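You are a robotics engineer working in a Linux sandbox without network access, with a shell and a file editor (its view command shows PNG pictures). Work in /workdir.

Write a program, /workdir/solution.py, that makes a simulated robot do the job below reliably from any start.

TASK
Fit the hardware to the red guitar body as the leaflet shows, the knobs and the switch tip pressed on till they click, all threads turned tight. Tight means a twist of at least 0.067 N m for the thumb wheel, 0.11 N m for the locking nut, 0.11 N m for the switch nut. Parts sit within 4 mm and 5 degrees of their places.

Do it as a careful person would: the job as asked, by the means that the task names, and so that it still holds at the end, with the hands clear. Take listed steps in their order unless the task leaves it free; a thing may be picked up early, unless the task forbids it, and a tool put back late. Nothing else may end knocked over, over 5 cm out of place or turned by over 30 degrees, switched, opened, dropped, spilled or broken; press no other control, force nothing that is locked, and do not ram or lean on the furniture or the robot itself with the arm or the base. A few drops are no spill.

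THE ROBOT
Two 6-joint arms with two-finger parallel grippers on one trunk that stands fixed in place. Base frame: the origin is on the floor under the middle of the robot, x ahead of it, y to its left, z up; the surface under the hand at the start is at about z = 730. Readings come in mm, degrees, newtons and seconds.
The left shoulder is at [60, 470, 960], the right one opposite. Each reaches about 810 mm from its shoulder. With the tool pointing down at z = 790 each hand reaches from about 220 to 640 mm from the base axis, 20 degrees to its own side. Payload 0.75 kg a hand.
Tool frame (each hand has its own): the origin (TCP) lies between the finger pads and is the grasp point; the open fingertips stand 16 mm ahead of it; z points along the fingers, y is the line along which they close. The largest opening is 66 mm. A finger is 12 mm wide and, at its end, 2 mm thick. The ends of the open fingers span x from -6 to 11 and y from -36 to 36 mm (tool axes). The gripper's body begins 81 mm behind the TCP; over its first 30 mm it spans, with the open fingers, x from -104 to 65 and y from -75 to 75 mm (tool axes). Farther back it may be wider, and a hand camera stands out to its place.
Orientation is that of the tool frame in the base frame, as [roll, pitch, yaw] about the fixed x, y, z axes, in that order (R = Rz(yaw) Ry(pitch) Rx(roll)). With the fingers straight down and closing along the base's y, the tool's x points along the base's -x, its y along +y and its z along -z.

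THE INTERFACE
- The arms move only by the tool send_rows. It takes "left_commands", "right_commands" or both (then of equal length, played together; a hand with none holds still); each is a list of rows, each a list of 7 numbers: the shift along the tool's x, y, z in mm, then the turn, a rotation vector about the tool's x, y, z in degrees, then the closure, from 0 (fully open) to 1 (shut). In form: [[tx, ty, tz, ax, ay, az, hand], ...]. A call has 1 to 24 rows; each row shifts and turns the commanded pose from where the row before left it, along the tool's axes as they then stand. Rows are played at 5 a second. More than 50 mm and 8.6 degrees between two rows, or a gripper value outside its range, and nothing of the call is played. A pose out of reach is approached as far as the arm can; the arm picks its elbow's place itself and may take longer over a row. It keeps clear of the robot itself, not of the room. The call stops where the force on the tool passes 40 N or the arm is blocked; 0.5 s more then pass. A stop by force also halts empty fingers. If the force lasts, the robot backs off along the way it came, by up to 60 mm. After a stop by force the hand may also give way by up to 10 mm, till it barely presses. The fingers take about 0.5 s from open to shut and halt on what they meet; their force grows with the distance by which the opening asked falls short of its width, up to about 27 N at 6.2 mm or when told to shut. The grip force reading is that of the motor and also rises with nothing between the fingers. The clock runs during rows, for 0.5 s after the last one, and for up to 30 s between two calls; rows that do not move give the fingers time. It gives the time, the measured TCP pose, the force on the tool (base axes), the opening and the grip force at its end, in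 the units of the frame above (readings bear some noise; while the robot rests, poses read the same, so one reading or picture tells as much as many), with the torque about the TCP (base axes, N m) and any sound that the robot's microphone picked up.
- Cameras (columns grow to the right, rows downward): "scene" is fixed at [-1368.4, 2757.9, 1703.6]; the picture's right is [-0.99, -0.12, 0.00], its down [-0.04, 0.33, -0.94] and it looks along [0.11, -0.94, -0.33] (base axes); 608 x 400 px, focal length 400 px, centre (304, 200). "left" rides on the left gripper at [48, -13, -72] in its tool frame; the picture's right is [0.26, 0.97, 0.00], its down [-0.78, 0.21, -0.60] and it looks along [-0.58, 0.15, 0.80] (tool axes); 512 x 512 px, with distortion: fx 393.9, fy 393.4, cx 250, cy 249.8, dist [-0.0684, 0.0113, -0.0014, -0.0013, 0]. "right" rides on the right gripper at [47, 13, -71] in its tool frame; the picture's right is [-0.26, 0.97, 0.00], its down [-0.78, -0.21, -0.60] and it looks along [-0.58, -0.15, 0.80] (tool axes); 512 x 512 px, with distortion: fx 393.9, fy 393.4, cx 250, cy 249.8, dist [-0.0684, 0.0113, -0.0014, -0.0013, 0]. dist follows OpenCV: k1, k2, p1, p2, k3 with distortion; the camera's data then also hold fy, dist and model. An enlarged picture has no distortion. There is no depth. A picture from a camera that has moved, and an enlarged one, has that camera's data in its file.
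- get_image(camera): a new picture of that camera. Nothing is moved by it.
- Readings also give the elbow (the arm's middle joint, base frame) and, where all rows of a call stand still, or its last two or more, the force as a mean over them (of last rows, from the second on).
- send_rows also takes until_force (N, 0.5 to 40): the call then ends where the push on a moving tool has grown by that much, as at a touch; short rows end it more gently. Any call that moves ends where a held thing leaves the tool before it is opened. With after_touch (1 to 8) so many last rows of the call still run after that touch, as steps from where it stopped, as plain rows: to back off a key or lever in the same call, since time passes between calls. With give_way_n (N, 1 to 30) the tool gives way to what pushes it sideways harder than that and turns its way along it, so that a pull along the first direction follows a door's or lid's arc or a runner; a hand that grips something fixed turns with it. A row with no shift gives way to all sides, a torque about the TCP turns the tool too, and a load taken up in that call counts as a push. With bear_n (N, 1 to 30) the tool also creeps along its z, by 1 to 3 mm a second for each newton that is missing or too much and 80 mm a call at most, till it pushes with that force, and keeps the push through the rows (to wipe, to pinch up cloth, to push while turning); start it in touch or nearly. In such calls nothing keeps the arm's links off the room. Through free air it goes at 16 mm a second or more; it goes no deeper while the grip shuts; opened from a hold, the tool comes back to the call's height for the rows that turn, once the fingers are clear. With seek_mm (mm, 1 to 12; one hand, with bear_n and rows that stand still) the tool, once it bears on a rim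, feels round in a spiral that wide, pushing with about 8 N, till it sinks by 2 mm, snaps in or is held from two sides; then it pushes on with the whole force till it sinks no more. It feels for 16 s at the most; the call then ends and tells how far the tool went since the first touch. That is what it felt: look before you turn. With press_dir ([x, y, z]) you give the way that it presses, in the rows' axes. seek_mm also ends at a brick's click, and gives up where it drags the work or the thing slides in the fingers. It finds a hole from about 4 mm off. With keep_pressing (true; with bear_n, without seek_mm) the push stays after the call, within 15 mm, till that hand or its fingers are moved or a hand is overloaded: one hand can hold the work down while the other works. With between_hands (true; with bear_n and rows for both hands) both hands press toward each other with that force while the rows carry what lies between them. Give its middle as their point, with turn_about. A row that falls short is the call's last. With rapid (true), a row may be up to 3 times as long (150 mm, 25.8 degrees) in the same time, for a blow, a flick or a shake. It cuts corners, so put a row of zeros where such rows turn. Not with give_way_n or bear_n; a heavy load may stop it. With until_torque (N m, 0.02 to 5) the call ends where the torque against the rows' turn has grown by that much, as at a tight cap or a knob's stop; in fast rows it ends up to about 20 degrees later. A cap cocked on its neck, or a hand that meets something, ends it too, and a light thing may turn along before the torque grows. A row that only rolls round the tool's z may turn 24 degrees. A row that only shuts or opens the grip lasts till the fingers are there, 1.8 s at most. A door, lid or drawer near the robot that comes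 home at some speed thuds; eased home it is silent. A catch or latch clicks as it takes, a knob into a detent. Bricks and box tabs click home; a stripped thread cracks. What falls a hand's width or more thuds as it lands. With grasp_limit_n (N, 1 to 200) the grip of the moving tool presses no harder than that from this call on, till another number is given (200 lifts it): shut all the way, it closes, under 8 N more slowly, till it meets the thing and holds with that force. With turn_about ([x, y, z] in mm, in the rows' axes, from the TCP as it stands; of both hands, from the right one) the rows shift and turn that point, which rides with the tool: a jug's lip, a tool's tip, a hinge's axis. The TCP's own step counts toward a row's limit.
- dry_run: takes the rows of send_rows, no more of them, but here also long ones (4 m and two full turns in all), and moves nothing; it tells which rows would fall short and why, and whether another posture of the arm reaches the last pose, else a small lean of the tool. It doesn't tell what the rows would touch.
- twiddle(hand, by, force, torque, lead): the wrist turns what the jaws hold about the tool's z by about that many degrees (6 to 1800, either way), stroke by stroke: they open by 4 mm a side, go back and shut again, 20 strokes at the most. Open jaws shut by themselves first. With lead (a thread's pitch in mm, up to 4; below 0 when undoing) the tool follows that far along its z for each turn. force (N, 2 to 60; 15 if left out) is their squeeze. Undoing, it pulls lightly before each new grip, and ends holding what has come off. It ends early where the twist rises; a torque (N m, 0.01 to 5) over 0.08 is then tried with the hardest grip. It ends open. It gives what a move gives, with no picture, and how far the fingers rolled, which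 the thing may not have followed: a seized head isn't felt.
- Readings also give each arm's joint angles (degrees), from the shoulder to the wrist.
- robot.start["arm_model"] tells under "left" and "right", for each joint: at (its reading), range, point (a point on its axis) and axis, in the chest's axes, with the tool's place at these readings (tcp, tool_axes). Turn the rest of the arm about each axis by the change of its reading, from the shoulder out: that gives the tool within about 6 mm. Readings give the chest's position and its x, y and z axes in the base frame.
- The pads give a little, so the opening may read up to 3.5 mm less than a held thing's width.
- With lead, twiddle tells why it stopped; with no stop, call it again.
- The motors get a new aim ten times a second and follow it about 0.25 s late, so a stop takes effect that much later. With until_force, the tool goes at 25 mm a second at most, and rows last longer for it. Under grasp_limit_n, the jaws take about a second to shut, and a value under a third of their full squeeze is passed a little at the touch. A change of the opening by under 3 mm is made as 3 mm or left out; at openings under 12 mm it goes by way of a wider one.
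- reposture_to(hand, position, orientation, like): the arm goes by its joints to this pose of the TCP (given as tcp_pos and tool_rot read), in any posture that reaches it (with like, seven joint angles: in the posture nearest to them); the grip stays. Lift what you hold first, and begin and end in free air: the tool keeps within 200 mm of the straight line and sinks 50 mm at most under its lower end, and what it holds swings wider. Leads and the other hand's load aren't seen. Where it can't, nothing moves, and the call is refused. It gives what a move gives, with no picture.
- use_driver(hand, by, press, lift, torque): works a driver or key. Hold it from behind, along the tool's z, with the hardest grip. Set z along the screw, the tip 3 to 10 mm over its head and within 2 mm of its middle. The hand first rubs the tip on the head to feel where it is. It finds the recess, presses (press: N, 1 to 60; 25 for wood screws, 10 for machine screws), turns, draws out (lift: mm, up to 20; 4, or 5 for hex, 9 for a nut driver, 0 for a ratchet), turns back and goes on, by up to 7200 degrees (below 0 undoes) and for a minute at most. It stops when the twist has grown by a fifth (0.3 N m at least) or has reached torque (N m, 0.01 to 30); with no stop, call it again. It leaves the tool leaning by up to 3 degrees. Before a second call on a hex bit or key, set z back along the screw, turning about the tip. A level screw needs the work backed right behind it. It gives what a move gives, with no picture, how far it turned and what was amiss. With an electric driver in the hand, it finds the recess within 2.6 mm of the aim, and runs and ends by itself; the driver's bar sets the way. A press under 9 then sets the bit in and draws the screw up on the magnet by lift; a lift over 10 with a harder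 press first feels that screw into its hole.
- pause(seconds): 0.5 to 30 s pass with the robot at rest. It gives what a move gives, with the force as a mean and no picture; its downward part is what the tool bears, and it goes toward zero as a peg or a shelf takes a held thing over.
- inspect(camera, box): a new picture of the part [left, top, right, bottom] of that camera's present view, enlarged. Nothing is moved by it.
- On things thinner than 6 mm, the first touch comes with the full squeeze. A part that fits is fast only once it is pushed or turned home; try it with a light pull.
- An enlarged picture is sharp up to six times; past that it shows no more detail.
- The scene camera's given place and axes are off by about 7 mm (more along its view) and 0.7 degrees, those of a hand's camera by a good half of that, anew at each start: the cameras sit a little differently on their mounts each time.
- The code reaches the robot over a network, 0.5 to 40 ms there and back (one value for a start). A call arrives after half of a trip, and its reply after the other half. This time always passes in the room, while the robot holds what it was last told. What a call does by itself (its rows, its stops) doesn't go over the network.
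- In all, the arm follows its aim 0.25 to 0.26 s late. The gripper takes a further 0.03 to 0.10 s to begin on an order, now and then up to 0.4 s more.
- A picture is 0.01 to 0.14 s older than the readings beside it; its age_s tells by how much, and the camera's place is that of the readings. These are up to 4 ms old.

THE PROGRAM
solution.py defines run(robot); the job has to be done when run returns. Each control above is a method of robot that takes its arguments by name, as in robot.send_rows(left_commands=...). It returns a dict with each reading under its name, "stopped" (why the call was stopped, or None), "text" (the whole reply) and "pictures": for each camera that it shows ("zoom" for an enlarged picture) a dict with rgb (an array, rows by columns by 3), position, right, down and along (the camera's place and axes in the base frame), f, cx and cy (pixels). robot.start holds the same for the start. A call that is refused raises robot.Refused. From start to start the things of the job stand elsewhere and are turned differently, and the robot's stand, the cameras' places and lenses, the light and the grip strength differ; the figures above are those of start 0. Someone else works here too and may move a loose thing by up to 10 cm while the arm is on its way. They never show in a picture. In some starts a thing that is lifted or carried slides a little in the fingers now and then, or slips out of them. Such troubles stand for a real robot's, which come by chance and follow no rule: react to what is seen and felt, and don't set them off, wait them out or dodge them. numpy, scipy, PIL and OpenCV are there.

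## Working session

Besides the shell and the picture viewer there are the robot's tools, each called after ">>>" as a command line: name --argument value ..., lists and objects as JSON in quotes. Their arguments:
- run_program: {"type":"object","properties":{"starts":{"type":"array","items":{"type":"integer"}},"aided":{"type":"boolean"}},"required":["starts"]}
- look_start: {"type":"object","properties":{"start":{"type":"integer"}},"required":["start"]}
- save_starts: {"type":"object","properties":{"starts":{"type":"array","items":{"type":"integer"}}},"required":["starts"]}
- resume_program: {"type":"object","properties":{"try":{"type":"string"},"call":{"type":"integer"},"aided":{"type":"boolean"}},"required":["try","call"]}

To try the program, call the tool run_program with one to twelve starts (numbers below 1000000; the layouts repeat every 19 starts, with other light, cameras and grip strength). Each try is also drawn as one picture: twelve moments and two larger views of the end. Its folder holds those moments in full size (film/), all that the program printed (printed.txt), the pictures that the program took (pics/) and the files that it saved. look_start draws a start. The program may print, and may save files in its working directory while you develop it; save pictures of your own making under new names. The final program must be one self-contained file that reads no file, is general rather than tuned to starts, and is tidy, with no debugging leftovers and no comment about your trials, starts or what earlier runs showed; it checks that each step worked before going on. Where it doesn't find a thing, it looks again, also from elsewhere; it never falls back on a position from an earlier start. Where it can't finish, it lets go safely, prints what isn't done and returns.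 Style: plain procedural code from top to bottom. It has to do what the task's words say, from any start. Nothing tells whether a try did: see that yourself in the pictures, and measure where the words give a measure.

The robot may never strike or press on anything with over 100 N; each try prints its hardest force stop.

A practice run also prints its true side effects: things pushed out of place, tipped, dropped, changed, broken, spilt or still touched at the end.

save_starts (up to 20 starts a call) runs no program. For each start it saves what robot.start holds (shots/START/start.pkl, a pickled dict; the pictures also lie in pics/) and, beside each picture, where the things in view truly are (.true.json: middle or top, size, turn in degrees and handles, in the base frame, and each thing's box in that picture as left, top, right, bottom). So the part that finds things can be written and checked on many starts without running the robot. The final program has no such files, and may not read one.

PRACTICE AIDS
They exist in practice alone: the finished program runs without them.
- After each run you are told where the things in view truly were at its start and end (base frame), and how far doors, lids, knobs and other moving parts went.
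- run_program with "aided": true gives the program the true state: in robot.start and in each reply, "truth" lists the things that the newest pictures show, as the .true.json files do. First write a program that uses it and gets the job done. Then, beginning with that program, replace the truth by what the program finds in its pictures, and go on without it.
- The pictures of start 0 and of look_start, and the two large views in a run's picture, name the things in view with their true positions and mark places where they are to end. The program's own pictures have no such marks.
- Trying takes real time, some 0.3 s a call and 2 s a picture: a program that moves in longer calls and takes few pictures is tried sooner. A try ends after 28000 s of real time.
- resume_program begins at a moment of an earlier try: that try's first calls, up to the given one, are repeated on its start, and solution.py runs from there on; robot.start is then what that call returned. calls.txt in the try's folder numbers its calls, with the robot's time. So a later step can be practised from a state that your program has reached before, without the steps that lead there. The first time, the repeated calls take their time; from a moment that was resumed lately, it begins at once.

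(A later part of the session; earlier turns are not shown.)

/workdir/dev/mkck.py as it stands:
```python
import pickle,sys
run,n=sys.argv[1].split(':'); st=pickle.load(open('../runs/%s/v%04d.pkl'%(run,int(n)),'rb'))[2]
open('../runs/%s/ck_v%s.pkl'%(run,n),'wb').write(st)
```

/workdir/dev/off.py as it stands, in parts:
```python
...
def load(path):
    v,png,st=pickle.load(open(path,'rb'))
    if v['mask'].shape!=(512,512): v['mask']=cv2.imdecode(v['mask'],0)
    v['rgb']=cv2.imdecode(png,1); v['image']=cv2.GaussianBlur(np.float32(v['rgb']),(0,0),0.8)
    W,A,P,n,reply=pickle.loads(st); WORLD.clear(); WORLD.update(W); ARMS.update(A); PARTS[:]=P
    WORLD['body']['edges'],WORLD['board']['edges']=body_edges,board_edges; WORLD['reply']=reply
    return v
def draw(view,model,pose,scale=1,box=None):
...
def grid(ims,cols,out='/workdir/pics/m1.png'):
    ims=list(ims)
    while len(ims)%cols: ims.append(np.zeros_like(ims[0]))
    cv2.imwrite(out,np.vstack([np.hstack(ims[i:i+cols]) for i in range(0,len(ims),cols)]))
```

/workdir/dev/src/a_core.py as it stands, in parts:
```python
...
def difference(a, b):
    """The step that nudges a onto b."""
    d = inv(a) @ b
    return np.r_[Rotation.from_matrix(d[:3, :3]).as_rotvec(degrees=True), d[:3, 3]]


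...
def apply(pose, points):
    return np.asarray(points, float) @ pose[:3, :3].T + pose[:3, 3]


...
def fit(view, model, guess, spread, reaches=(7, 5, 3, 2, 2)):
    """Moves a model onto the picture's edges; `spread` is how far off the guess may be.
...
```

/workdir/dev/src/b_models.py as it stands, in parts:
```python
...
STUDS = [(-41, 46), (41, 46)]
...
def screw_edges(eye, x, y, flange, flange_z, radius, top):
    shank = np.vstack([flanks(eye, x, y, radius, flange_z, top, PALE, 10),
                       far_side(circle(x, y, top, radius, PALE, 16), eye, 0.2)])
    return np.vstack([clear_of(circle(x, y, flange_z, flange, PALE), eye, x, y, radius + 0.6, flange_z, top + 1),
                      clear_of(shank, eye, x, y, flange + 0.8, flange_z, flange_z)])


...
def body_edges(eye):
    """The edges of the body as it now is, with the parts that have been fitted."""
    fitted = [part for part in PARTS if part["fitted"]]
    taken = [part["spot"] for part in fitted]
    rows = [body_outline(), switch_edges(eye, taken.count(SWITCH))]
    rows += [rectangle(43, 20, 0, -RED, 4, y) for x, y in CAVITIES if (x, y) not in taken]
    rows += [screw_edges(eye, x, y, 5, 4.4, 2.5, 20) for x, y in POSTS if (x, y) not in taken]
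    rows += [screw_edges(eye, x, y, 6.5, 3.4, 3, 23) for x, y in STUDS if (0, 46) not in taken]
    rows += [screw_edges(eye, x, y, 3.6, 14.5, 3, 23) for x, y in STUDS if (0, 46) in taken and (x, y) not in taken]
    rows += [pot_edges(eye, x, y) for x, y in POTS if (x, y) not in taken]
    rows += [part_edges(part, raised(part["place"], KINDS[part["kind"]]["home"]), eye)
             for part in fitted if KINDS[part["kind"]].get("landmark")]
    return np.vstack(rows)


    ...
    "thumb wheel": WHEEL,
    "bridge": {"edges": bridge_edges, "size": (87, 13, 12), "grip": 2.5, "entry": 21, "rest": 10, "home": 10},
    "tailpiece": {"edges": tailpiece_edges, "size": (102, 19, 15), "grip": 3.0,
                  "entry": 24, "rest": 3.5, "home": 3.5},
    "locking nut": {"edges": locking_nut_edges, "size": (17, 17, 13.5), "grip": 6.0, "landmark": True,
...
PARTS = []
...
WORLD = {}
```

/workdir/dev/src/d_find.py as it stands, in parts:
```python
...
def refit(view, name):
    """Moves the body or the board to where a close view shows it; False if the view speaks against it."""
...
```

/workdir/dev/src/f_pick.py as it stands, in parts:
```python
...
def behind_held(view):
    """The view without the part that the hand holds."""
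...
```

```bash
cd /workdir/dev; sed -i '/dlog(/d' src/e_body.py; cd ../runs; awk '/^#612 /,/^#634 /' 044_start9/dev.txt | cut -c1-170; echo ......; awk '/^#353 /,/^#366 /' 044_start13/dev.txt | cut -c1-170 | head -60
```

```text
#612 982s   l [503.6, 285.1, 761.5] F[0.0, -0.3, 0.9] Mz-0.04 o37.4/33.4  
#613 984s   l [502.0, 286.0, 794.0] F[1.9, -0.5, -5.9] Mz0.06 o37.4/33.1  
  T614 [500.0, 291.0, 775.0] y-77.0 t0 |
    f0614 open_pickup 129 0.95 [ 0.09 -1.11  0.01  0.67  0.13  0.08] [492.59 297.49 762.43] 13.7
       in tool [ 1.72  0.13 31.62] [  1.05  -0.09 -57.29]
= pick left open-coil pickup -> True calls 603-614 t=984 cpu 0.3
#615 988s   l [338.6, 84.2, 847.8] F[1.2, -0.9, 2.2] Mz0.01 o37.4/32.6  
  T616 [340.0, 93.0, 829.0] y-44.0 t1 |
    f0616 open_pickup 129 0.97 [ 0.09  0.12  0.02 -0.07  0.04  0.07] [337.22  96.69 815.59] 47.1
       in tool [ 1.79  0.17 31.55] [  0.93  -0.17 -57.29]
    f0616 body 13 0.69 [-0.13 -0.04  0.51 -1.73  0.73 -1.27] [330.64 -22.11 775.6 ] 2.5
#617 990s   l [332.2, 83.8, 812.8] F[1.3, -1.9, 2.0] Mz-0.01 o37.4/32.8  
       over [  5.6  162.45   5.23] [-0.08 -0.31 57.3 ]
#618 991s   l [331.5, 84.8, 810.0] F[0.8, -0.7, 1.4] Mz0.0 o37.4/33.3  
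#619 992s   l [331.7, 84.4, 809.6] F[-0.2, -0.7, 6.4] Mz0.13 o37.4/32.6  
       down [  5.11 163.02   2.04] [-0.09 -0.19 57.3 ]
#620 993s   l [331.7, 84.4, 809.7] F[2.3, -3.2, -0.3] Mz0.01 o37.4/33.2  
#621 994s  {'grasp_limit_n': 200} l [331.8, 84.4, 809.8] F[-0.2, -1.0, -1.3] Mz0.02 o50.2/0.0  
#622 996s   l [331.8, 86.3, 854.8] F[-0.3, -0.7, -4.9] Mz-0.06 o50.2/0.0  
= put_down left open-coil pickup -> True calls 614-622 t=996 cpu 0.2
#623 1000s   l [297.9, 322.1, 931.0] F[-0.9, 0.6, 1.7] Mz0.04 o50.2/0.0  
#624 1005s   r [324.2, 93.7, 864.0] F[0.1, 0.2, 2.0] Mz-0.04 o59.8/0.1  
  T625 [334.0, 93.0, 790.0] y-43.0 t1 |
    f0625 open_pickup 142 0.79 [-0.02 -0.05  0.13  1.08  0.18  0.09] [331.16  97.94 775.8 ] 48.2
    f0625 open_pickup 142 0.79 [-0.02 -0.05  0.12  0.08  0.18  0.09] [331.15  97.94 775.8 ] 48.2
    f0625 open_pickup 128 0.80 [-0.02 -0.04  0.17 -0.2   0.14  0.07] [324.31  90.26 775.78] 48.3
#626 1007s   r [328.7, 84.2, 816.9] F[0.9, 0.8, 2.4] Mz-0.02 o59.8/0.1  
  T627 [334.0, 93.0, 790.0] y-43.0 t1 |
    f0627 open_pickup 142 0.49 [-0.01 -0.06  0.33  0.74 -0.07  0.12] [324.86  90.76 775.83] 48.6
#628 1009s   r [328.6, 83.1, 858.1] F[0.7, 2.2, -4.2] Mz0.02 o59.8/0.1  
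= pick right open-coil pickup -> False calls 623-628 t=1009 cpu 0.2
#629 1013s   r [270.4, -37.9, 948.8] F[-0.8, 1.2, 3.2] Mz-0.02 o65.6/0.1  
  T630 [334.0, 93.0, 790.0] y-43.0 t1 |
    f0630 open_pickup 123 0.99 [-0.05 -0.29  0.39 -5.78 -2.22  0.24] [331.1   99.48 776.02] 48.4
    f0630 open_pickup 123 0.69 [-0.05 -0.1   0.55  3.48 -1.67  0.72] [344.39 114.23 776.67] 48.5
    f0630 open_pickup 123 0.99 [-0.07 -0.23  0.4   3.14 -1.83  1.  ] [330.77  98.87 776.63] 48.4
    f0630 open_pickup 123 0.68 [-0.02 -0.09  0.67 -4.52 -1.22 -0.17] [317.7   84.59 775.29] 48.7
    f0630 open_pickup 123 0.99 [-0.08 -0.23  0.43  3.16  0.26  1.04] [330.74  98.79 776.71] 48.4
    f0630 open_pickup 123 0.86 [-0.07 -0.17  0.39  2.88  0.87  0.86] [337.59 106.48 776.7 ] 48.4
    f0630 open_pickup 123 0.85 [-0.07 -0.1   0.54  2.92  0.86  0.65] [324.13  91.5  776.18] 48.5
    f0630 open_pickup 123 0.69 [-0.06 -0.11  0.44  3.49  0.39  0.79] [344.36 114.12 776.78] 48.4
    f0630 open_pickup 123 0.69 [-0.04 -0.04  0.6   3.47  0.3   0.54] [317.41  84.04 775.88] 48.6
= find_part open-coil pickup -> True calls 628-630 t=1013 cpu 0.8
#631 1017s   r [330.9, 95.3, 856.3] F[-0.3, -2.3, 2.6] Mz-0.04 o59.8/0.0  
  T632 [334.0, 93.0, 790.0] y-43.0 t1 |
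    f0632 open_pickup 140 0.76 [-0.01 -0.05 -0.17 -0.77 -1.33  0.1 ] [331.58  98.03 775.82] 48.2
    f0632 open_pickup 140 0.76 [-0.01 -0.05 -0.17  0.23 -0.33  0.1 ] [331.58  98.03 775.82] 48.2
    f0632 open_pickup 120 0.78 [-0.01 -0.05  1.83 -0.06 -0.28  0.08] [324.7   90.36 775.8 ] 48.2
#633 1019s   r [328.1, 85.9, 817.5] F[0.5, 1.3, 3.4] Mz-0.06 o59.8/0.0  
  T634 [334.0, 93.0, 790.0] y-43.0 t1 |
    f0634 open_pickup 142 0.55 [-0.01 -0.06  0.36  0.1  -0.05  0.12] [324.8   90.41 775.85] 48.6
#635 1022s   r [328.6, 85.0, 860.0] F[0.8, 2.1, -5.1] Mz0.03 o59.8/0.1  
= pick right open-coil pickup -> False calls 630-635 t=1022 cpu 0.2
#636 1025s   r [271.9, -36.8, 948.6] F[0.4, 1.1, 3.7] Mz0.01 o65.6/0.0  
  T637 [334.0, 93.0, 790.0] y-43.0 t1 |
    f0637 open_pickup 123 0.83 [-0.06 -0.12  0.49  3.76 -2.21  0.72] [337.86 106.69 776.51] 48.5
    f0637 open_pickup 123 0.67 [-0.04 -0.08  0.43  3.4  -1.59  0.56] [344.66 114.33 776.53] 48.4
    f0637 open_pickup 123 0.98 [-0.07 -0.22  0.41  3.02 -1.74  0.94] [331.01  98.94 776.58] 48.4
    f0637 open_pickup 123 0.67 [-0.03 -0.09  0.55 -4.67 -1.11 -0.15] [317.9   84.65 775.32] 48.6
    f0637 open_pickup 123 0.98 [-0.07 -0.21  0.42  3.02  0.35  1.  ] [330.96  98.84 776.68] 48.4
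    f0637 open_pickup 123 0.85 [-0.07 -0.14  0.39  2.84  0.98  0.7 ] [337.87 106.63 776.56] 48.4
    f0637 open_pickup 123 0.84 [-0.06 -0.1   0.46  2.74  0.97  0.65] [324.32  91.55 776.18] 48.5
    f0637 open_pickup 123 0.67 [-0.05 -0.08  0.37  3.33  0.47  0.7 ] [344.58 114.16 776.7 ] 48.4
    f0637 open_pickup 123 0.68 [-0.05 -0.05  0.43  3.25  0.42  0.6 ] [317.57  84.06 775.95] 48.4
= find_part open-coil pickup -> True calls 635-637 t=1025 cpu 0.9
#638 1029s   r [331.4, 93.3, 857.6] F[0.1, 0.1, 2.6] Mz-0.04 o59.8/0.1  
  T639 [334.0, 93.0, 790.0] y-43.0 t1 |
    f0639 open_pickup 141 0.76 [-0.01 -0.05 -0.18 -0.43 -0.93  0.09] [331.37  97.91 775.81] 48.2
    f0639 open_pickup 141 0.75 [-0.01 -0.06 -0.19 -0.42  0.07  0.09] [331.38  97.91 775.81] 48.2
    f0639 open_pickup 142 0.68 [-0.02 -0.03 -0.02 -0.09 -0.03  0.07] [338.32 105.57 775.79] 48.4
#640 1032s   r [334.5, 94.1, 816.7] F[0.8, 1.8, 2.5] Mz-0.05 o59.8/0.0  
  T641 [334.0, 93.0, 790.0] y-43.0 t1 |
    f0641 open_pickup 142 0.43 [-0.01 -0.03  0.33  0.57  0.23  0.12] [331.58  98.49 775.83] 48.6
#642 1034s   r [334.4, 93.4, 858.3] F[0.4, 1.6, -4.2] Mz0.01 o59.8/0.0  
= pick right open-coil pickup -> False calls 637-642 t=1034 cpu 0.2
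#643 1037s   r [275.8, -32.4, 945.1] F[0.2, 0.7, 2.4] Mz0.03 o65.6/0.2  
  T644 [334.0, 93.0, 790.0] y-43.0 t1 |
    f0644 open_pickup 123 0.85 [-0.06 -0.18  0.54  3.02 -1.68  0.64] [337.65 106.53 776.44] 48.5
    f0644 open_pickup 123 0.83 [-0.04 -0.2   0.53 -5.11 -1.25  0.02] [324.38  91.77 775.64] 48.5
    f0644 open_pickup 123 0.67 [-0.02 -0.1   0.52  3.65 -2.13  0.52] [344.4  114.2  776.47] 48.5
    f0644 open_pickup 123 0.67 [-0.02 -0.11  0.57 -4.63 -1.8  -0.09] [317.62  84.26 775.35] 48.6
    f0644 open_pickup 123 0.98 [-0.09 -0.27  0.44  4.18  0.65  1.14] [330.69  98.45 776.8 ] 48.4
    f0644 open_pickup 123 0.85 [-0.07 -0.17  0.53  4.06  1.35  0.79] [337.59 106.33 776.62] 48.5
    f0644 open_pickup 123 0.82 [-0.07 -0.16  0.54  3.8   1.22  0.87] [324.01  91.04 776.38] 48.5
    f0644 open_pickup 123 0.67 [-0.05 -0.1   0.36  2.78  1.05  0.45] [344.45 114.18 776.47] 48.4
    f0644 open_pickup 123 0.67 [-0.05 -0.07  0.57  4.39  0.69  0.68] [317.3   83.63 776.02] 48.6
= find_part open-coil pickup -> True calls 642-644 t=1037 cpu 0.8
#645 1041s   r [332.3, 93.9, 858.4] F[0.5, 1.6, 2.9] Mz-0.01 o59.8/0.1  
  T646 [334.0, 93.0, 790.0] y-43.0 t1 |
    f0646 open_pickup 137 0.78 [-0.01 -0.05 -0.08  0.15 -0.62  0.09] [331.25  98.14 775.8 ] 48.4
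    f0646 open_pickup 137 0.78 [-0.01 -0.05 -0.08  0.15 -0.62  0.09] [331.25  98.14 775.8 ] 48.4
    f0646 open_pickup 117 0.80 [-0.01 -0.04  1.8  -0.14 -0.54  0.07] [324.35  90.49 775.78] 48.2
#647 1044s   r [326.5, 85.9, 817.2] F[-0.5, 0.4, 2.6] Mz-0.03 o59.8/0.1  
  T648 [334.0, 93.0, 790.0] y-43.0 t1 |
    f0648 open_pickup 142 0.49 [-0.01 -0.06  0.25  0.59 -0.13  0.12] [324.84  90.85 775.83] 48.5
#649 1046s   r [326.2, 84.8, 859.0] F[1.1, 1.5, -4.1] Mz0.02 o59.8/0.1  
= pick right open-coil pickup -> False calls 644-649 t=1046 cpu 0.2
#650 1050s   r [271.1, -37.0, 948.8] F[0.1, 1.1, 2.8] Mz-0.03 o65.6/0.0  
  T651 [334.0, 93.0, 790.0] y-43.0 t1 |
    f0651 open_pickup 123 0.84 [-0.06 -0.17  0.38  3.02 -1.27  0.81] [337.81 106.89 776.63] 48.4
    f0651 open_pickup 123 0.67 [-0.04 -0.13  0.28  3.64 -1.78  0.77] [344.61 114.5  776.73] 48.3
    f0651 open_pickup 123 0.98 [-0.06 -0.27  0.38  3.24 -1.93  1.08] [330.95  99.11 776.72] 48.4
    f0651 open_pickup 123 0.68 [-0.02 -0.1   0.58 -4.44 -1.29 -0.08] [317.83  84.83 775.38] 48.6
    f0651 open_pickup 123 0.98 [-0.06 -0.27  0.41  3.22  0.16  1.16] [330.88  98.99 776.83] 48.4
    f0651 open_pickup 123 0.82 [-0.06 -0.18  0.37  3.05  0.81  0.87] [337.79 106.8  776.72] 48.4
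    f0651 open_pickup 123 0.82 [-0.06 -0.12  0.57  2.98  0.79  0.72] [324.26  91.74 776.25] 48.6
    f0651 open_pickup 123 0.66 [-0.04 -0.12  0.3   3.67  0.3   0.8 ] [344.59 114.42 776.79] 48.3
    f0651 open_pickup 123 0.67 [-0.03 -0.07  0.56  3.49  0.2   0.65] [317.54  84.22 776.  ] 48.6
= find_part open-coil pickup -> True calls 649-651 t=1050 cpu 0.8
#652 1054s   r [331.8, 94.3, 855.8] F[0.2, 2.3, 2.3] Mz-0.03 o59.8/0.1  
  T653 [334.0, 93.0, 790.0] y-43.0 t1 |
    f0653 open_pickup 140 0.82 [-0.02 -0.05 -0.18 -0.53 -1.15  0.1 ] [331.46  97.95 775.82] 48.2
    f0653 open_pickup 140 0.81 [-0.02 -0.06 -0.19  0.47 -0.14  0.1 ] [331.45  97.96 775.81] 48.2
    f0653 open_pickup 120 0.84 [-0.01 -0.04 -0.12  0.17 -0.11  0.07] [324.58  90.28 775.79] 48.3
#654 1056s   r [328.9, 85.5, 818.6] F[-0.8, 1.1, 3.1] Mz-0.03 o59.8/0.0  
  T655 [334.0, 93.0, 790.0] y-43.0 t1 |
    f0655 open_pickup 142 0.53 [-0.01 -0.06  0.29  0.42 -0.12  0.13] [324.96  90.51 775.84] 48.6
#656 1058s   r [329.0, 84.9, 859.9] F[1.4, 3.7, -5.2] Mz0.05 o59.8/0.1  
= pick right open-coil pickup -> False calls 651-656 t=1058 cpu 0.2
#657 1062s   r [270.4, -37.9, 949.0] F[0.3, 0.4, 2.1] Mz0.02 o65.6/0.0  
  T658 [334.0, 93.0, 790.0] y-43.0 t1 |
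    f0658 open_pickup 123 0.89 [-0.05 -0.16  0.44  3.49 -2.16  0.94] [337.52 106.43 776.72] 48.4
    f0658 open_pickup 123 0.70 [-0.03 -0.11  0.4   3.15 -1.53  0.77] [344.33 114.09 776.74] 48.4
    f0658 open_pickup 123 0.98 [-0.07 -0.23  0.4   2.76 -1.68  1.1 ] [330.68  98.71 776.74] 48.4
    f0658 open_pickup 123 0.67 [-0.03 -0.09  0.61 -4.8  -1.01 -0.11] [317.62  84.53 775.35] 48.6
    f0658 open_pickup 123 0.98 [-0.08 -0.23  0.45  2.83  0.43  1.11] [330.65  98.67 776.78] 48.5
    f0658 open_pickup 123 0.88 [-0.06 -0.16  0.44  3.57 -0.07  0.94] [337.53 106.38 776.76] 48.4
    f0658 open_pickup 123 0.83 [-0.07 -0.1   0.53  3.52 -0.1   0.81] [324.01  91.33 776.3 ] 48.5
    f0658 open_pickup 123 0.70 [-0.05 -0.1   0.48  3.29  0.56  0.74] [344.36 114.1  776.73] 48.5
    f0658 open_pickup 123 0.67 [-0.05 -0.06  0.63  3.16  0.45  0.6 ] [317.36  83.93 775.95] 48.6
= find_part open-coil pickup -> True calls 656-658 t=1062 cpu 0.8
#659 1066s   r [332.7, 93.7, 857.9] F[0.5, 0.9, 2.6] Mz-0.03 o59.8/0.0  
  T660 [334.0, 93.0, 790.0] y-43.0 t1 |
    f0660 open_pickup 137 0.79 [-0.01 -0.05 -0.17 -0.08 -1.08  0.09] [331.43  97.93 775.8 ] 48.2
    f0660 open_pickup 137 0.79 [-0.01 -0.05 -0.18 -0.07 -0.08  0.09] [331.44  97.94 775.8 ] 48.2
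    f0660 open_pickup 142 0.66 [-0.02 -0.03 -0.28  0.24 -0.13  0.07] [338.32 105.62 775.78] 48.1
#661 1068s   r [333.7, 93.2, 815.7] F[1.4, 1.1, 2.8] Mz-0.04 o59.8/0.0  
  T662 [334.0, 93.0, 790.0] y-43.0 t1 |
    f0662 open_pickup 142 0.48 [-0.01 -0.05  0.19  0.25 -0.02  0.13] [331.62  98.11 775.85] 48.4
#663 1070s   r [333.3, 92.6, 855.7] F[0.9, 1.7, -4.7] Mz0.02 o59.8/0.1  
= pick right open-coil pickup -> False calls 658-663 t=1070 cpu 0.2
#664 1074s   r [275.6, -32.7, 946.7] F[-0.2, 0.6, 2.7] Mz0.02 o65.6/0.0  
  T665 [334.0, 93.0, 790.0] y-43.0 t1 |
    f0665 open_pickup 123 0.84 [-0.07 -0.16  0.33  2.96 -1.88  0.85] [337.81 106.38 776.66] 48.3
    f0665 open_pickup 123 0.83 [-0.06 -0.16  0.58 -4.92 -1.25  0.02] [324.57  91.94 775.65] 48.6
    f0665 open_pickup 123 0.66 [-0.06 -0.09  0.42  2.68 -1.24  0.65] [344.64 114.1  776.63] 48.4
    f0665 open_pickup 123 0.67 [-0.02 -0.09  0.67 -4.38 -1.81 -0.08] [317.85  84.47 775.36] 48.7
    f0665 open_pickup 123 0.98 [-0.1  -0.21  0.38  4.29  0.58  1.2 ] [330.87  98.5  776.86] 48.4
    f0665 open_pickup 123 0.83 [-0.08 -0.16  0.37  2.97  0.21  0.92] [337.77 106.29 776.76] 48.4
    f0665 open_pickup 123 0.84 [-0.09 -0.1   0.55  4.01  1.2   0.87] [324.23  91.22 776.38] 48.5
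    f0665 open_pickup 123 0.66 [-0.07 -0.09  0.37  2.7   0.83  0.7 ] [344.63 114.   776.72] 48.4
    f0665 open_pickup 123 0.68 [-0.04 -0.04 -3.1   3.77  1.46  0.66] [317.6   83.8  776.03] 48.9
= find_part open-coil pickup -> True calls 663-665 t=1074 cpu 0.8
#666 1078s   r [333.3, 92.3, 856.9] F[-0.1, -0.9, 3.1] Mz-0.03 o59.8/0.0  
  T667 [334.0, 93.0, 790.0] y-43.0 t1 |
    f0667 open_pickup 138 0.72 [-0.01 -0.05 -0.01 -0.2  -0.71  0.09] [331.27  97.89 775.81] 48.4
    f0667 open_pickup 138 0.71 [-0.01 -0.05 -0.03 -0.19  0.3   0.09] [331.27  97.9  775.81] 48.3
    f0667 open_pickup 142 0.61 [-0.01 -0.03 -0.04  0.1   0.24  0.07] [338.14 105.56 775.79] 48.3
#668 1080s   r [332.7, 93.9, 815.7] F[-0.6, -1.1, 2.2] Mz-0.03 o59.8/0.1  
  T669 [334.0, 93.0, 790.0] y-43.0 t1 |
    f0669 open_pickup 142 0.44 [-0.01 -0.05 -0.01  0.39 -0.02  0.13] [331.54  98.17 775.85] 48.4
#670 1083s   r [333.0, 93.9, 857.3] F[0.9, 1.1, -4.8] Mz0.03 o59.8/0.0  
= pick right open-coil pickup -> False calls 665-670 t=1083 cpu 0.2
#671 1086s   r [276.2, -31.9, 946.5] F[-0.5, 0.5, 2.8] Mz0.03 o65.6/0.0  
  T672 [334.0, 93.0, 790.0] y-43.0 t1 |
    f0672 open_pickup 123 0.84 [-0.05 -0.2   0.48  3.35 -1.37  0.83] [337.53 106.96 776.63] 48.5
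    f0672 open_pickup 123 0.98 [-0.06 -0.29  0.45  3.59 -2.05  1.09] [330.69  99.19 776.71] 48.5
    f0672 open_pickup 123 0.85 [-0.03 -0.24  0.44 -5.45 -1.71 -0.  ] [337.89 107.69 775.94] 48.4
    f0672 open_pickup 123 0.84 [-0.05 -0.16 -3.48  4.21 -0.75  0.87] [323.95  91.75 776.35] 48.5
    f0672 open_pickup 123 0.98 [-0.07 -0.28  0.41  3.59  0.04  1.16] [330.64  99.08 776.82] 48.4
    f0672 open_pickup 123 0.85 [-0.06 -0.19  0.39  3.37  0.71  0.89] [337.5  106.88 776.73] 48.4
    f0672 open_pickup 123 0.84 [-0.06 -0.18  0.52  3.23  0.62  0.86] [323.97  91.7  776.37] 48.5
    f0672 open_pickup 123 0.67 [-0.05 -0.1   0.43  3.12  1.37  0.67] [344.33 114.63 776.68] 48.4
    f0672 open_pickup 123 0.67 [-0.04 -0.08  0.46  3.79  0.11  0.7 ] [317.22  84.28 776.03] 48.5
= find_part open-coil pickup -> True calls 670-672 t=1086 cpu 0.9
#673 1090s   r [330.5, 94.6, 858.5] F[1.1, 0.3, 2.2] Mz-0.01 o59.8/0.1  
  T674 [334.0, 93.0, 790.0] y-43.0 t1 |
    f0674 open_pickup 139 0.78 [-0.02 -0.05 -0.21 -0.38 -1.15  0.09] [331.3   98.14 775.81] 48.2
    f0674 open_pickup 139 0.79 [-0.02 -0.05 -0.21 -0.37 -0.15  0.1 ] [331.31  98.15 775.81] 48.2
    f0674 open_pickup 142 0.68 [-0.01 -0.03 -0.21 -0.04 -0.23  0.07] [338.22 105.83 775.78] 48.2
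#675 1092s   r [335.3, 91.9, 815.9] F[-1.6, -3.1, 3.1] Mz-0.01 o59.8/0.1  
  T676 [334.0, 93.0, 790.0] y-43.0 t1 |
    f0676 open_pickup 142 0.47 [-0.01 -0.05  0.24  0.09  0.02  0.13] [331.35  98.22 775.84] 48.5
#677 1095s   r [335.0, 91.6, 856.7] F[0.3, 2.5, -4.5] Mz0.02 o59.8/0.0  
= pick right open-coil pickup -> False calls 672-677 t=1095 cpu 0.2
#678 1098s   r [276.4, -33.6, 946.5] F[1.2, 1.9, 3.1] Mz0.02 o65.6/0.1  
  T679 [334.0, 93.0, 790.0] y-43.0 t1 |
    f0679 open_pickup 123 0.98 [-0.05 -0.31  0.45 -5.52 -0.98  0.23] [331.35  99.39 776.03] 48.5
    f0679 open_pickup 123 0.83 [-0.04 -0.18  0.49 -4.87 -1.49 -0.03] [324.66  92.03 775.59] 48.5
    f0679 open_pickup 123 0.66 [-0.04 -0.1   0.32  2.89 -1.39  0.44] [344.78 114.36 776.42] 48.3
    f0679 open_pickup 123 0.83 [-0.06 -0.14  0.49  4.   -1.13  0.79] [324.33  91.36 776.27] 48.5
    f0679 open_pickup 123 0.98 [-0.07 -0.27  0.44  3.41  1.49  1.06] [330.98  98.68 776.75] 48.4
    f0679 open_pickup 123 0.98 [-0.05 -0.31  0.44 -5.55  1.06  0.35] [331.31  99.23 776.18] 48.4
    f0679 open_pickup 123 0.83 [-0.06 -0.14  0.48  4.02  0.96  0.83] [324.28  91.28 776.34] 48.5
    f0679 open_pickup 123 0.66 [-0.05 -0.09  0.3   3.86  1.65  0.64] [344.66 114.12 776.65] 48.3
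    f0679 open_pickup 123 0.67 [-0.06 -0.08  0.64  3.57  1.48  0.67] [317.6   83.78 776.03] 48.6
= find_part open-coil pickup -> True calls 677-679 t=1098 cpu 0.8
#680 1102s   r [332.2, 94.5, 857.6] F[0.6, 0.5, 3.5] Mz-0.02 o59.8/0.0  
  T681 [334.0, 93.0, 790.0] y-43.0 t1 |
    f0681 open_pickup 137 0.83 [-0.02 -0.05 -0.24 -1.07 -0.93  0.1 ] [331.33  97.97 775.82] 48.2
    f0681 open_pickup 137 0.83 [-0.02 -0.06 -0.23 -0.06  0.08  0.1 ] [331.33  97.99 775.83] 48.2
    f0681 open_pickup 142 0.69 [-0.02 -0.03 -0.19  0.23  0.01  0.07] [338.21 105.64 775.8 ] 48.3
#682 1104s   r [334.4, 93.0, 815.7] F[-1.9, -2.1, 3.0] Mz-0.01 o59.8/0.0  
  T683 [334.0, 93.0, 790.0] y-43.0 t1 |
    f0683 open_pickup 142 0.44 [-0.   -0.04  0.3   0.57 -0.1   0.13] [331.79  98.33 775.85] 48.5
#684 1107s   r [335.3, 92.7, 856.7] F[0.7, 1.8, -4.8] Mz0.01 o59.8/0.1  
= pick right open-coil pickup -> False calls 679-684 t=1107 cpu 0.2
= install open-coil pickup -> False calls 600-684 t=1107 cpu 9.4
#685 1112s   r [296.0, -355.0, 933.3] F[0.2, -0.5, 2.4] Mz-0.01 o65.6/0.1  
......
```

```bash
cd /workdir/runs; awk '/checkpoint i4/,/^#412 /' 044_start13/dev.txt | grep -v "^    f" | cut -c1-200 | head -90
```

```text
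== checkpoint i4 353
#354 554s   r [481.4, -466.4, 808.2] F[1.3, 0.3, 3.6] Mz-0.05 o38.9/0.1  
  T355 [477.0, -470.0, 746.0] y-81.0 t0 | [486.0, -525.0, 746.0] y-81.0 t0 |
#356 556s   r [478.6, -468.0, 767.7] F[1.6, 0.2, 2.5] Mz-0.05 o38.9/0.0  
  T357 [546.0, -474.0, 746.0] y-31.0 t0 | [486.0, -525.0, 746.0] y-81.0 t0 |
#358 558s   r [479.0, -468.9, 812.1] F[1.4, 0.6, -5.3] Mz0.01 o38.9/0.1  
= pick right locking nut -> False calls 353-358 t=558 cpu 0.2
#359 561s   r [403.2, -455.0, 909.3] F[0.5, 0.6, 3.6] Mz-0.02 o65.9/0.0  
  T360 [546.0, -474.0, 746.0] y-31.0 t0 | [486.0, -525.0, 746.0] y-81.0 t0 |
= find_again right board -> True calls 358-360 t=561 cpu 1.5
       [ 529.87 -431.9   739.34] 9.4 [0.05 0.08] 5
#361 566s   r [399.4, -474.7, 941.5] F[0.8, 0.7, 3.4] Mz-0.03 o65.9/0.1  
  T362 [546.0, -474.0, 746.0] y-31.0 t0 | [486.0, -525.0, 746.0] y-81.0 t0 |
= find_part locking nut -> True calls 360-362 t=566 cpu 0.2
#363 569s   r [548.1, -469.4, 810.5] F[0.3, -0.2, 2.6] Mz-0.05 o38.9/0.0  
  T364 [546.0, -474.0, 746.0] y-31.0 t0 | [486.0, -525.0, 746.0] y-81.0 t0 |
#365 571s   r [549.0, -472.8, 774.7] F[-5.2, 0.6, 13.4] Mz-0.1 o38.9/0.1  
#366 574s   r [550.1, -472.5, 774.3] F[-6.7, 1.6, 22.8] Mz-0.13 o38.6/0.0  
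#367 576s   r [550.0, -472.6, 774.2] F[-6.5, 2.2, 26.0] Mz-0.22 o38.6/0.1  
#368 578s   r [550.4, -472.3, 774.0] F[-12.3, 1.0, 32.4] Mz-0.18 o38.6/0.1  
!369 580s   r [551.1, -470.9, 775.1] F[-4.0, 0.2, 4.9] Mz-0.05 o38.9/0.0 stopped in row 8 (right hand): the force on the tool passed its limit at 40 N (the readings are from after the stop); the comma
  T370 [547.0, -474.0, 746.0] y-31.0 t0 | [487.0, -525.0, 746.0] y-81.0 t0 |
!371 582s   r [555.4, -471.3, 775.2] F[2.0, -0.4, 4.4] Mz-0.02 o38.9/0.0 stopped in row 8 (right hand): the force on the tool passed its limit at 40 N (the readings are from after the stop); the comma
  T372 [547.0, -474.0, 746.0] y-31.0 t0 | [487.0, -525.0, 746.0] y-81.0 t0 |
#373 583s   r [556.2, -472.7, 774.4] F[-0.4, 2.3, 17.6] Mz-0.13 o38.6/0.1  
#374 584s   r [553.8, -474.2, 768.6] F[-5.3, 1.2, 11.6] Mz-0.05 o0.0/18.2  
#375 585s   r [554.0, -474.3, 768.3] F[-0.4, 3.2, 21.0] Mz-0.18 o0.0/18.0  
#376 586s  {'grasp_limit_n': 200} r [555.3, -471.5, 767.7] F[0.4, 3.7, 18.4] Mz-0.13 o28.4/0.0  
#377 588s   r [547.5, -479.6, 789.9] F[1.8, 1.0, -5.0] Mz0.03 o28.9/0.2  
= pick right locking nut -> False calls 362-377 t=588 cpu 0.3
#378 591s   r [466.4, -476.1, 943.0] F[0.9, 0.2, 3.6] Mz0.0 o65.9/0.1  
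  T379 [549.0, -486.0, 746.0] y-31.0 t0 | [487.0, -527.0, 746.0] y-81.0 t0 |
= find_part locking nut -> True calls 377-379 t=591 cpu 0.2
#380 594s   r [550.8, -485.9, 811.6] F[1.0, -0.7, 1.7] Mz0.0 o38.9/0.0  
  T381 [549.0, -486.0, 746.0] y-31.0 t0 | [487.0, -527.0, 746.0] y-81.0 t0 |
#382 597s   r [549.1, -487.2, 767.7] F[-1.3, 0.0, 3.2] Mz0.02 o38.9/0.1  
  T383 [549.0, -486.0, 746.0] y-30.0 t0 | [487.0, -527.0, 746.0] y-81.0 t0 |
#384 599s   r [549.9, -484.8, 760.3] F[-1.7, 1.0, 2.3] Mz0.01 o38.9/0.1  
#385 601s   r [550.9, -484.8, 761.8] F[1.1, 0.8, 3.4] Mz-0.04 o38.9/0.0  
  T386 [549.0, -486.0, 746.0] y-30.0 t0 | [487.0, -527.0, 746.0] y-81.0 t0 |
#387 602s   r [550.8, -484.6, 761.8] F[3.2, 0.8, -2.9] Mz0.01 o38.9/0.2  
#388 603s   r [550.7, -486.6, 761.8] F[-0.8, 0.2, 0.4] Mz0.03 o9.7/23.2  
#389 604s   r [550.7, -486.7, 761.8] F[2.8, -0.3, -0.2] Mz0.02 o9.7/23.0  
#390 604s  {'grasp_limit_n': 200} r [550.7, -486.5, 761.9] F[2.9, -0.3, -1.6] Mz0.04 o28.6/0.1  
#391 607s   r [551.6, -486.1, 807.2] F[1.6, 0.3, -5.1] Mz0.01 o28.6/0.1  
= pick right locking nut -> False calls 379-391 t=607 cpu 0.2
#392 610s   r [467.9, -484.5, 942.2] F[0.9, 0.0, 2.7] Mz-0.01 o65.6/0.1  
  T393 [576.0, -487.0, 746.0] y-98.0 t0 | [487.0, -518.0, 746.0] y-80.0 t0 |
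= find_part locking nut -> True calls 391-393 t=610 cpu 0.2
#394 614s   r [576.8, -487.6, 811.4] F[-0.9, -0.7, 3.7] Mz0.0 o38.6/0.0  
  T395 [576.0, -487.0, 746.0] y-98.0 t0 |
#396 616s   r [576.4, -485.9, 767.4] F[-1.7, 0.2, 2.8] Mz-0.03 o38.6/0.0  
  T397 [576.0, -487.0, 746.0] y-98.0 t0 |
#398 618s   r [578.2, -488.3, 761.9] F[0.6, 0.5, 3.3] Mz0.01 o38.6/0.0  
#399 620s   r [578.7, -487.9, 762.3] F[1.1, 0.9, 2.8] Mz0.01 o38.6/0.1  
#400 622s   r [577.1, -486.8, 761.6] F[-0.1, 0.4, 2.7] Mz-0.01 o38.6/0.0  
  T401 [576.0, -487.0, 746.0] y-98.0 t0 |
#402 623s   r [577.0, -486.5, 761.5] F[-1.5, -0.1, -0.1] Mz0.03 o38.6/0.0  
#403 624s   r [577.1, -486.6, 761.7] F[-1.8, -0.6, 0.0] Mz0.07 o16.2/22.8  
#404 626s   r [577.5, -486.6, 794.0] F[1.1, 0.0, -5.0] Mz-0.02 o16.2/23.0  
  T405 [577.0, -487.0, 778.0] y-98.0 t0 |
       in tool [ 0.77  0.02 21.63] [ -0.25  -0.03 -57.3 ]
= pick right locking nut -> True calls 393-405 t=626 cpu 0.3
#406 631s   r [379.5, 6.8, 878.4] F[3.3, 4.7, 1.0] Mz0.0 o16.2/23.2  
  T407 [381.0, 1.0, 861.0] y-40.0 t2 |
       in tool [ 0.78 -0.04 21.64] [ -0.45  -0.03 -57.3 ]
#408 636s   r [293.7, -348.6, 937.2] F[0.5, -0.9, 3.0] Mz-0.03 o16.2/22.7  
#409 640s   l [262.7, 41.8, 947.6] F[0.6, 0.0, 3.2] Mz0.0 o65.9/0.0  
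  T410 [292.0, -350.0, 920.0] y-96.0 t1 | [487.0, -518.0, 746.0] y-80.0 t0 |
= find_again left body -> True calls 407-410 t=640 cpu 1.0
       [333.59 -37.01 775.34] -2.5 [-1.33 -0.53] 6
#411 645s   l [294.4, 326.4, 930.6] F[0.9, 1.0, 4.0] Mz-0.03 o65.9/0.0  
#412 649s   r [379.4, 6.4, 843.2] F[-0.5, -1.1, 2.7] Mz-0.07 o16.2/22.9  
```

```bash
cd /workdir/runs; grep "f04[0-9][0-9] body\|over\|down" 044_start13/dev.txt | sed -n '7,26p' | cut -c1-130; grep "f037[0-9] body" 044_start9/dev.txt | cut -c1-130; cd ../dev; cat > o16.py <<'EOF'
from off import *
import sys
ims=[]
for a in sys.argv[1:]:
    run,ns=a.split(':')
    for n in ns.split(','):
        v=load('../runs/%s/v%04d.pkl'%(run,int(n))); b=behind_held(v); refit(v,'body')
        im=draw(b,body_edges,WORLD['body']['pose']); cv2.putText(im,'%s %s'%(run,n),(4,14),0,.5,(255,0,255),1); ims.append(im)
grid(ims,min(3,len(ims)))
EOF
python3 o16.py 044_start13:407,413 044_start9:375
```

```text
       over [  5.62 117.25   4.64] [ 0.04  0.28 57.3 ]
       down [  4.94 117.01  -0.32] [ 0.08  0.18 57.3 ]
= put_down left bridge -> True calls 229-238 t=378 cpu 0.2
       over [  4.68 118.3    5.9 ] [ 0.2  -0.12 57.3 ]
       down [  5.25 117.71  -0.1 ] [ 0.14  0.09 57.3 ]
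= put_down left bridge -> True calls 250-260 t=409 cpu 0.2
       over [-0.05 -0.46 24.27] [ 0.11 -0.09 57.3 ]
       down [0.03 0.15 9.05] [-0.04 -0.17 57.3 ]
       over [ 6.93 72.01  7.71] [-0.34  0.05 57.3 ]
       down [ 5.75 72.77 -0.24] [-0.21 -0.24 57.3 ]
= put_down left tailpiece -> True calls 311-320 t=502 cpu 0.2
       over [-0.07  0.16 25.84] [-0.24 -0.25 57.3 ]
       down [ 0.64 -0.06  4.34] [-0.4  -0.17 57.3 ]
    f0407 body 25 0.48 [ 0.03  0.19  0.01  2.35  2.56 -1.46] [335.86 -33.4  777.41] -2.7
    f0410 body 254 0.85 [ 0.59 -1.32  0.21  0.3  -3.63 -2.7 ] [333.62 -37.   775.3 ] -2.5
    f0410 body 253 0.85 [ 0.56 -1.36 -2.79  9.98 -6.71 -2.74] [333.64 -37.05 775.26] -2.5
    f0410 body 248 0.44 [  3.16   1.35   3.19 -12.32   5.42  13.1 ] [337.11 -26.84 791.1 ] -5.4
    f0413 body 12 0.92 [ 0.09 -0.01 -0.05  0.83  0.32  0.31] [334.43 -36.73 775.67] -2.5
       over [ 0.02 -0.57 27.08] [-0.39 -0.21 57.3 ]
       down [ 0.33  2.35 23.91] [-0.71 -0.95 57.29]
    f0376 body 21 0.52 [ 0.04  0.07 -0.28  2.54  4.16 -0.36] [334.17 -19.31 776.93] 1.7
    f0379 body 249 0.89 [ 0.14 -1.29 -0.03  0.35 -0.91 -1.12] [332.15 -24.45 776.88] 1.9
    f0379 body 248 0.45 [  2.19   2.07   2.25 -10.86   5.59  10.93] [338.81 -16.62 788.93] -1.8
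    f0379 body 247 0.88 [ 0.06 -1.41 -6.   15.14 -2.7  -1.33] [332.13 -24.64 776.67] 1.9Traceback (most recent call last):
  File "/workdir/dev/o16.py", line 7, in <module>
    v=load('../runs/%s/v%04d.pkl'%(run,int(n))); b=behind_held(v); refit(v,'body')
  File "/workdir/dev/off.py", line 7, in load
    v,png,st=pickle.load(open(path,'rb'))
                         ~~~~^^^^^^^^^^^
FileNotFoundError: [Errno 2] No such file or directory: '../runs/044_start9/v0375.pkl'
```

View /workdir/pics/m1.png

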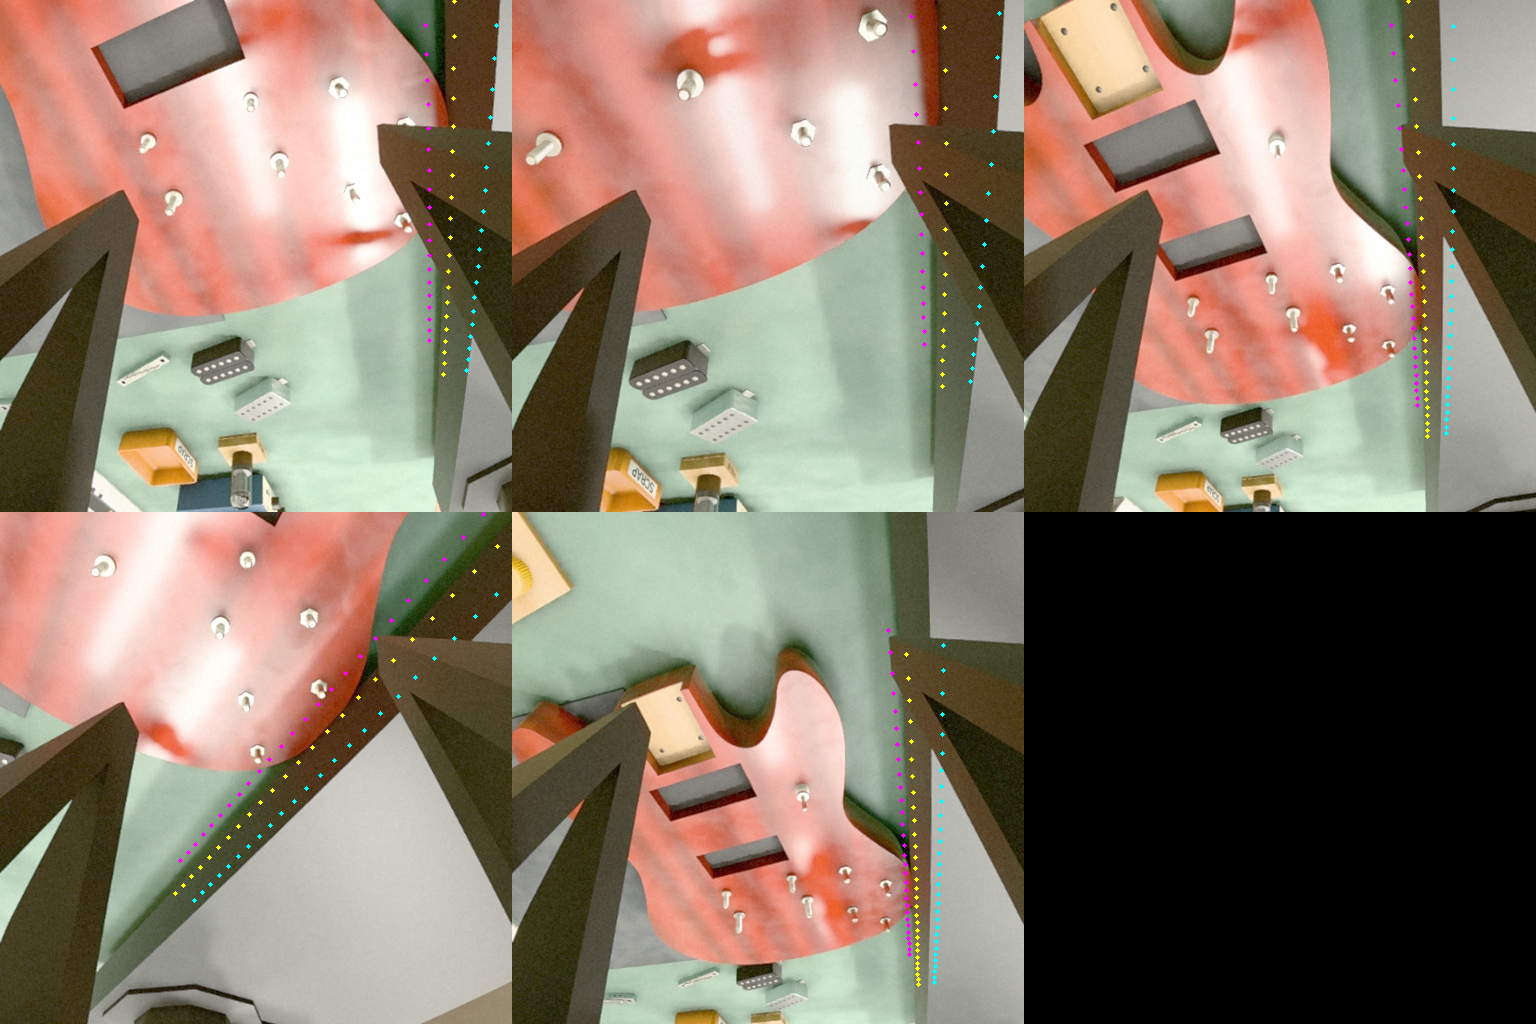

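```bash
cd /workdir/dev; python3 o16.py 044_start13:407,413 044_start9:376
```

```text
(no output)
```

View /workdir/pics/m1.png

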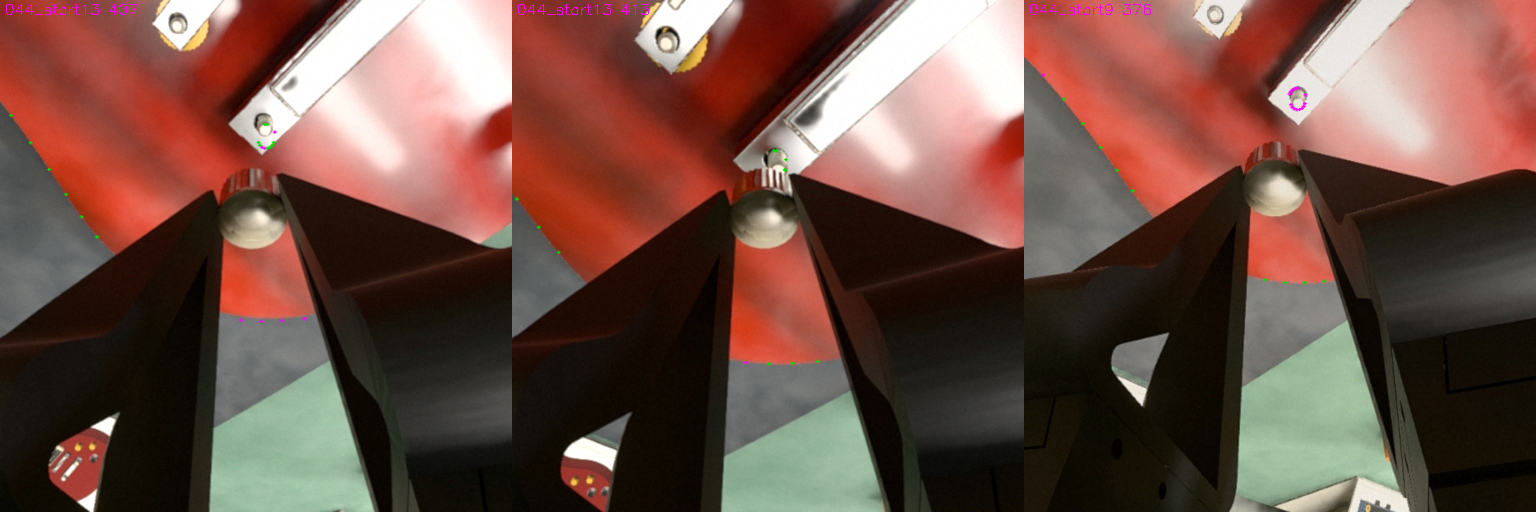

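```bash
cd /workdir/dev; python3 - <<'EOF'
import re
def sub(f,a,b,n=1):
    s=open(f).read(); assert s.count(a)>=1,(f,a); open(f,'w').write(s.replace(a,b) if n==0 else s.replace(a,b,n))
B='src/b_models.py'
sub(B,'''    rows += [screw_edges(eye, x, y, 3.6, 14.5, 3, 23) for x, y in STUDS if (0, 46) in taken and (x, y) not in taken]\n''','')
sub(B,'''    "bridge": {"edges": bridge_edges, "size": (87, 13, 12), "grip": 2.5, "entry": 21, "rest": 10, "home": 10},
    "tailpiece": {"edges": tailpiece_edges, "size": (102, 19, 15), "grip": 3.0,
''','''    "bridge": {"edges": bridge_edges, "size": (87, 13, 12), "grip": 2.5, "landmark": True,
               "entry": 21, "rest": 10, "home": 10},
    "tailpiece": {"edges": tailpiece_edges, "size": (102, 19, 15), "grip": 3.0, "landmark": True,
''')
EOF
cat > o17.py <<'EOF'
from off import *
import sys
ims=[]
for a in sys.argv[1:]:
    run,ns=a.split(':')
    for n in ns.split(','):
        v=load('../runs/%s/v%04d.pkl'%(run,int(n))); b=behind_held(v); T=WORLD['body']['pose']
        f=fit(b,body_edges,T,[0.3,0.3,0.7,4,4,1.5],(14,10,7,5,4,3,2,2)); print(run,n,f['count'],'%.2f'%f['share'],difference(T,f['pose']),apply(f['pose'],[41,46,23]),[p['place'][:2,3] for p in PARTS[2:4]])
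        im=draw(b,body_edges,f['pose']); cv2.putText(im,'%s %s'%(run,n),(4,14),0,.5,(255,0,255),1); ims.append(im[:300])
grid(ims,min(3,len(ims)))
EOF
ls ../runs/044_start9/v0[345]* | tr '\n' ' ' | sed 's/..\/runs\/044_start9\///g'; python3 o17.py 044_start13:407,413 044_start9:376,382; grep "over\|down \|^= " ../runs/044_start9/dev.txt | sed -n '/install tailpiece/,/install open/p' | head -24 | cut -c1-100
```

```text
v0301.pkl v0303.pkl v0307.pkl v0309.pkl v0311.pkl v0314.pkl v0316.pkl v0318.pkl v0324.pkl v0327.pkl v0329.pkl v0331.pkl v0333.pkl v0337.pkl v0339.pkl v0341.pkl v0364.pkl v0366.pkl v0368.pkl v0370.pkl v0374.pkl v0376.pkl v0379.pkl v0382.pkl v0485.pkl v0487.pkl v0489.pkl v0494.pkl v0498.pkl v0501.pkl v0503.pkl 044_start13 407 110 0.73 [-0.04 -0.35  0.79 -0.63 -2.09 -1.13] [374.63   6.57 801.87] [array([-0.52,  0.21]), array([ 1.21, 45.99])]
044_start13 413 100 0.70 [ 0.08 -0.21  0.54 -0.66 -0.92  1.3 ] [374.73   6.44 801.22] [array([-0.52,  0.21]), array([ 1.21, 45.99])]
044_start9 376 101 0.83 [-0.15 -0.19  0.04 -0.22 -0.18  0.4 ] [370.41  23.63 801.36] [array([-0.07,  0.4 ]), array([-0.48, 46.48])]
044_start9 382 97 0.81 [ 0.04  0.01  0.12 -0.69  0.62  0.58] [370.22  23.48 801.51] [array([-0.07,  0.4 ]), array([-0.48, 46.48])]
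= install tailpiece -> True calls 262-364 t=579 cpu 4.9
= pick right locking nut -> True calls 364-374 t=592 cpu 0.4
= find_again left body -> True calls 376-379 t=606 cpu 0.8
       over [ 0.82 -0.6  25.89] [-0.2  -0.03 57.3 ]
       down [ 0.47 -0.59 20.6 ] [-0.12 -0.09 57.3 ]
= seat right locking nut -> True calls 374-392 t=632 cpu 1.3
= run_down right locking nut -> True calls 392-446 t=731 cpu 0.3
= pull_tight right locking nut -> True calls 446-480 t=775 cpu 0.2
= fasten right locking nut -> True calls 392-483 t=779 cpu 0.6
= in_place right locking nut -> True calls 483-485 t=781 cpu 0.1
= install locking nut -> True calls 364-485 t=781 cpu 2.3
= pick right locking nut -> True calls 485-498 t=801 cpu 0.4
       over [ 0.09  0.49 27.36] [ 0.1   0.05 57.3 ]
       down [ 0.86  0.06 19.95] [ 0.05 -0.04 57.3 ]
= seat right locking nut -> True calls 498-512 t=824 cpu 0.3
= run_down right locking nut -> True calls 512-563 t=916 cpu 0.2
= pull_tight right locking nut -> True calls 563-595 t=956 cpu 0.2
= fasten right locking nut -> True calls 512-598 t=960 cpu 0.4
= in_place right locking nut -> True calls 598-600 t=962 cpu 0.1
= install locking nut -> True calls 485-600 t=962 cpu 1.2
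= find_part open-coil pickup -> True calls 600-603 t=969 cpu 0.4
= pick left open-coil pickup -> True calls 603-614 t=984 cpu 0.3
       over [  5.6  162.45   5.23] [-0.08 -0.31 57.3 ]
       down [  5.11 163.02   2.04] [-0.09 -0.19 57.3 ]
```

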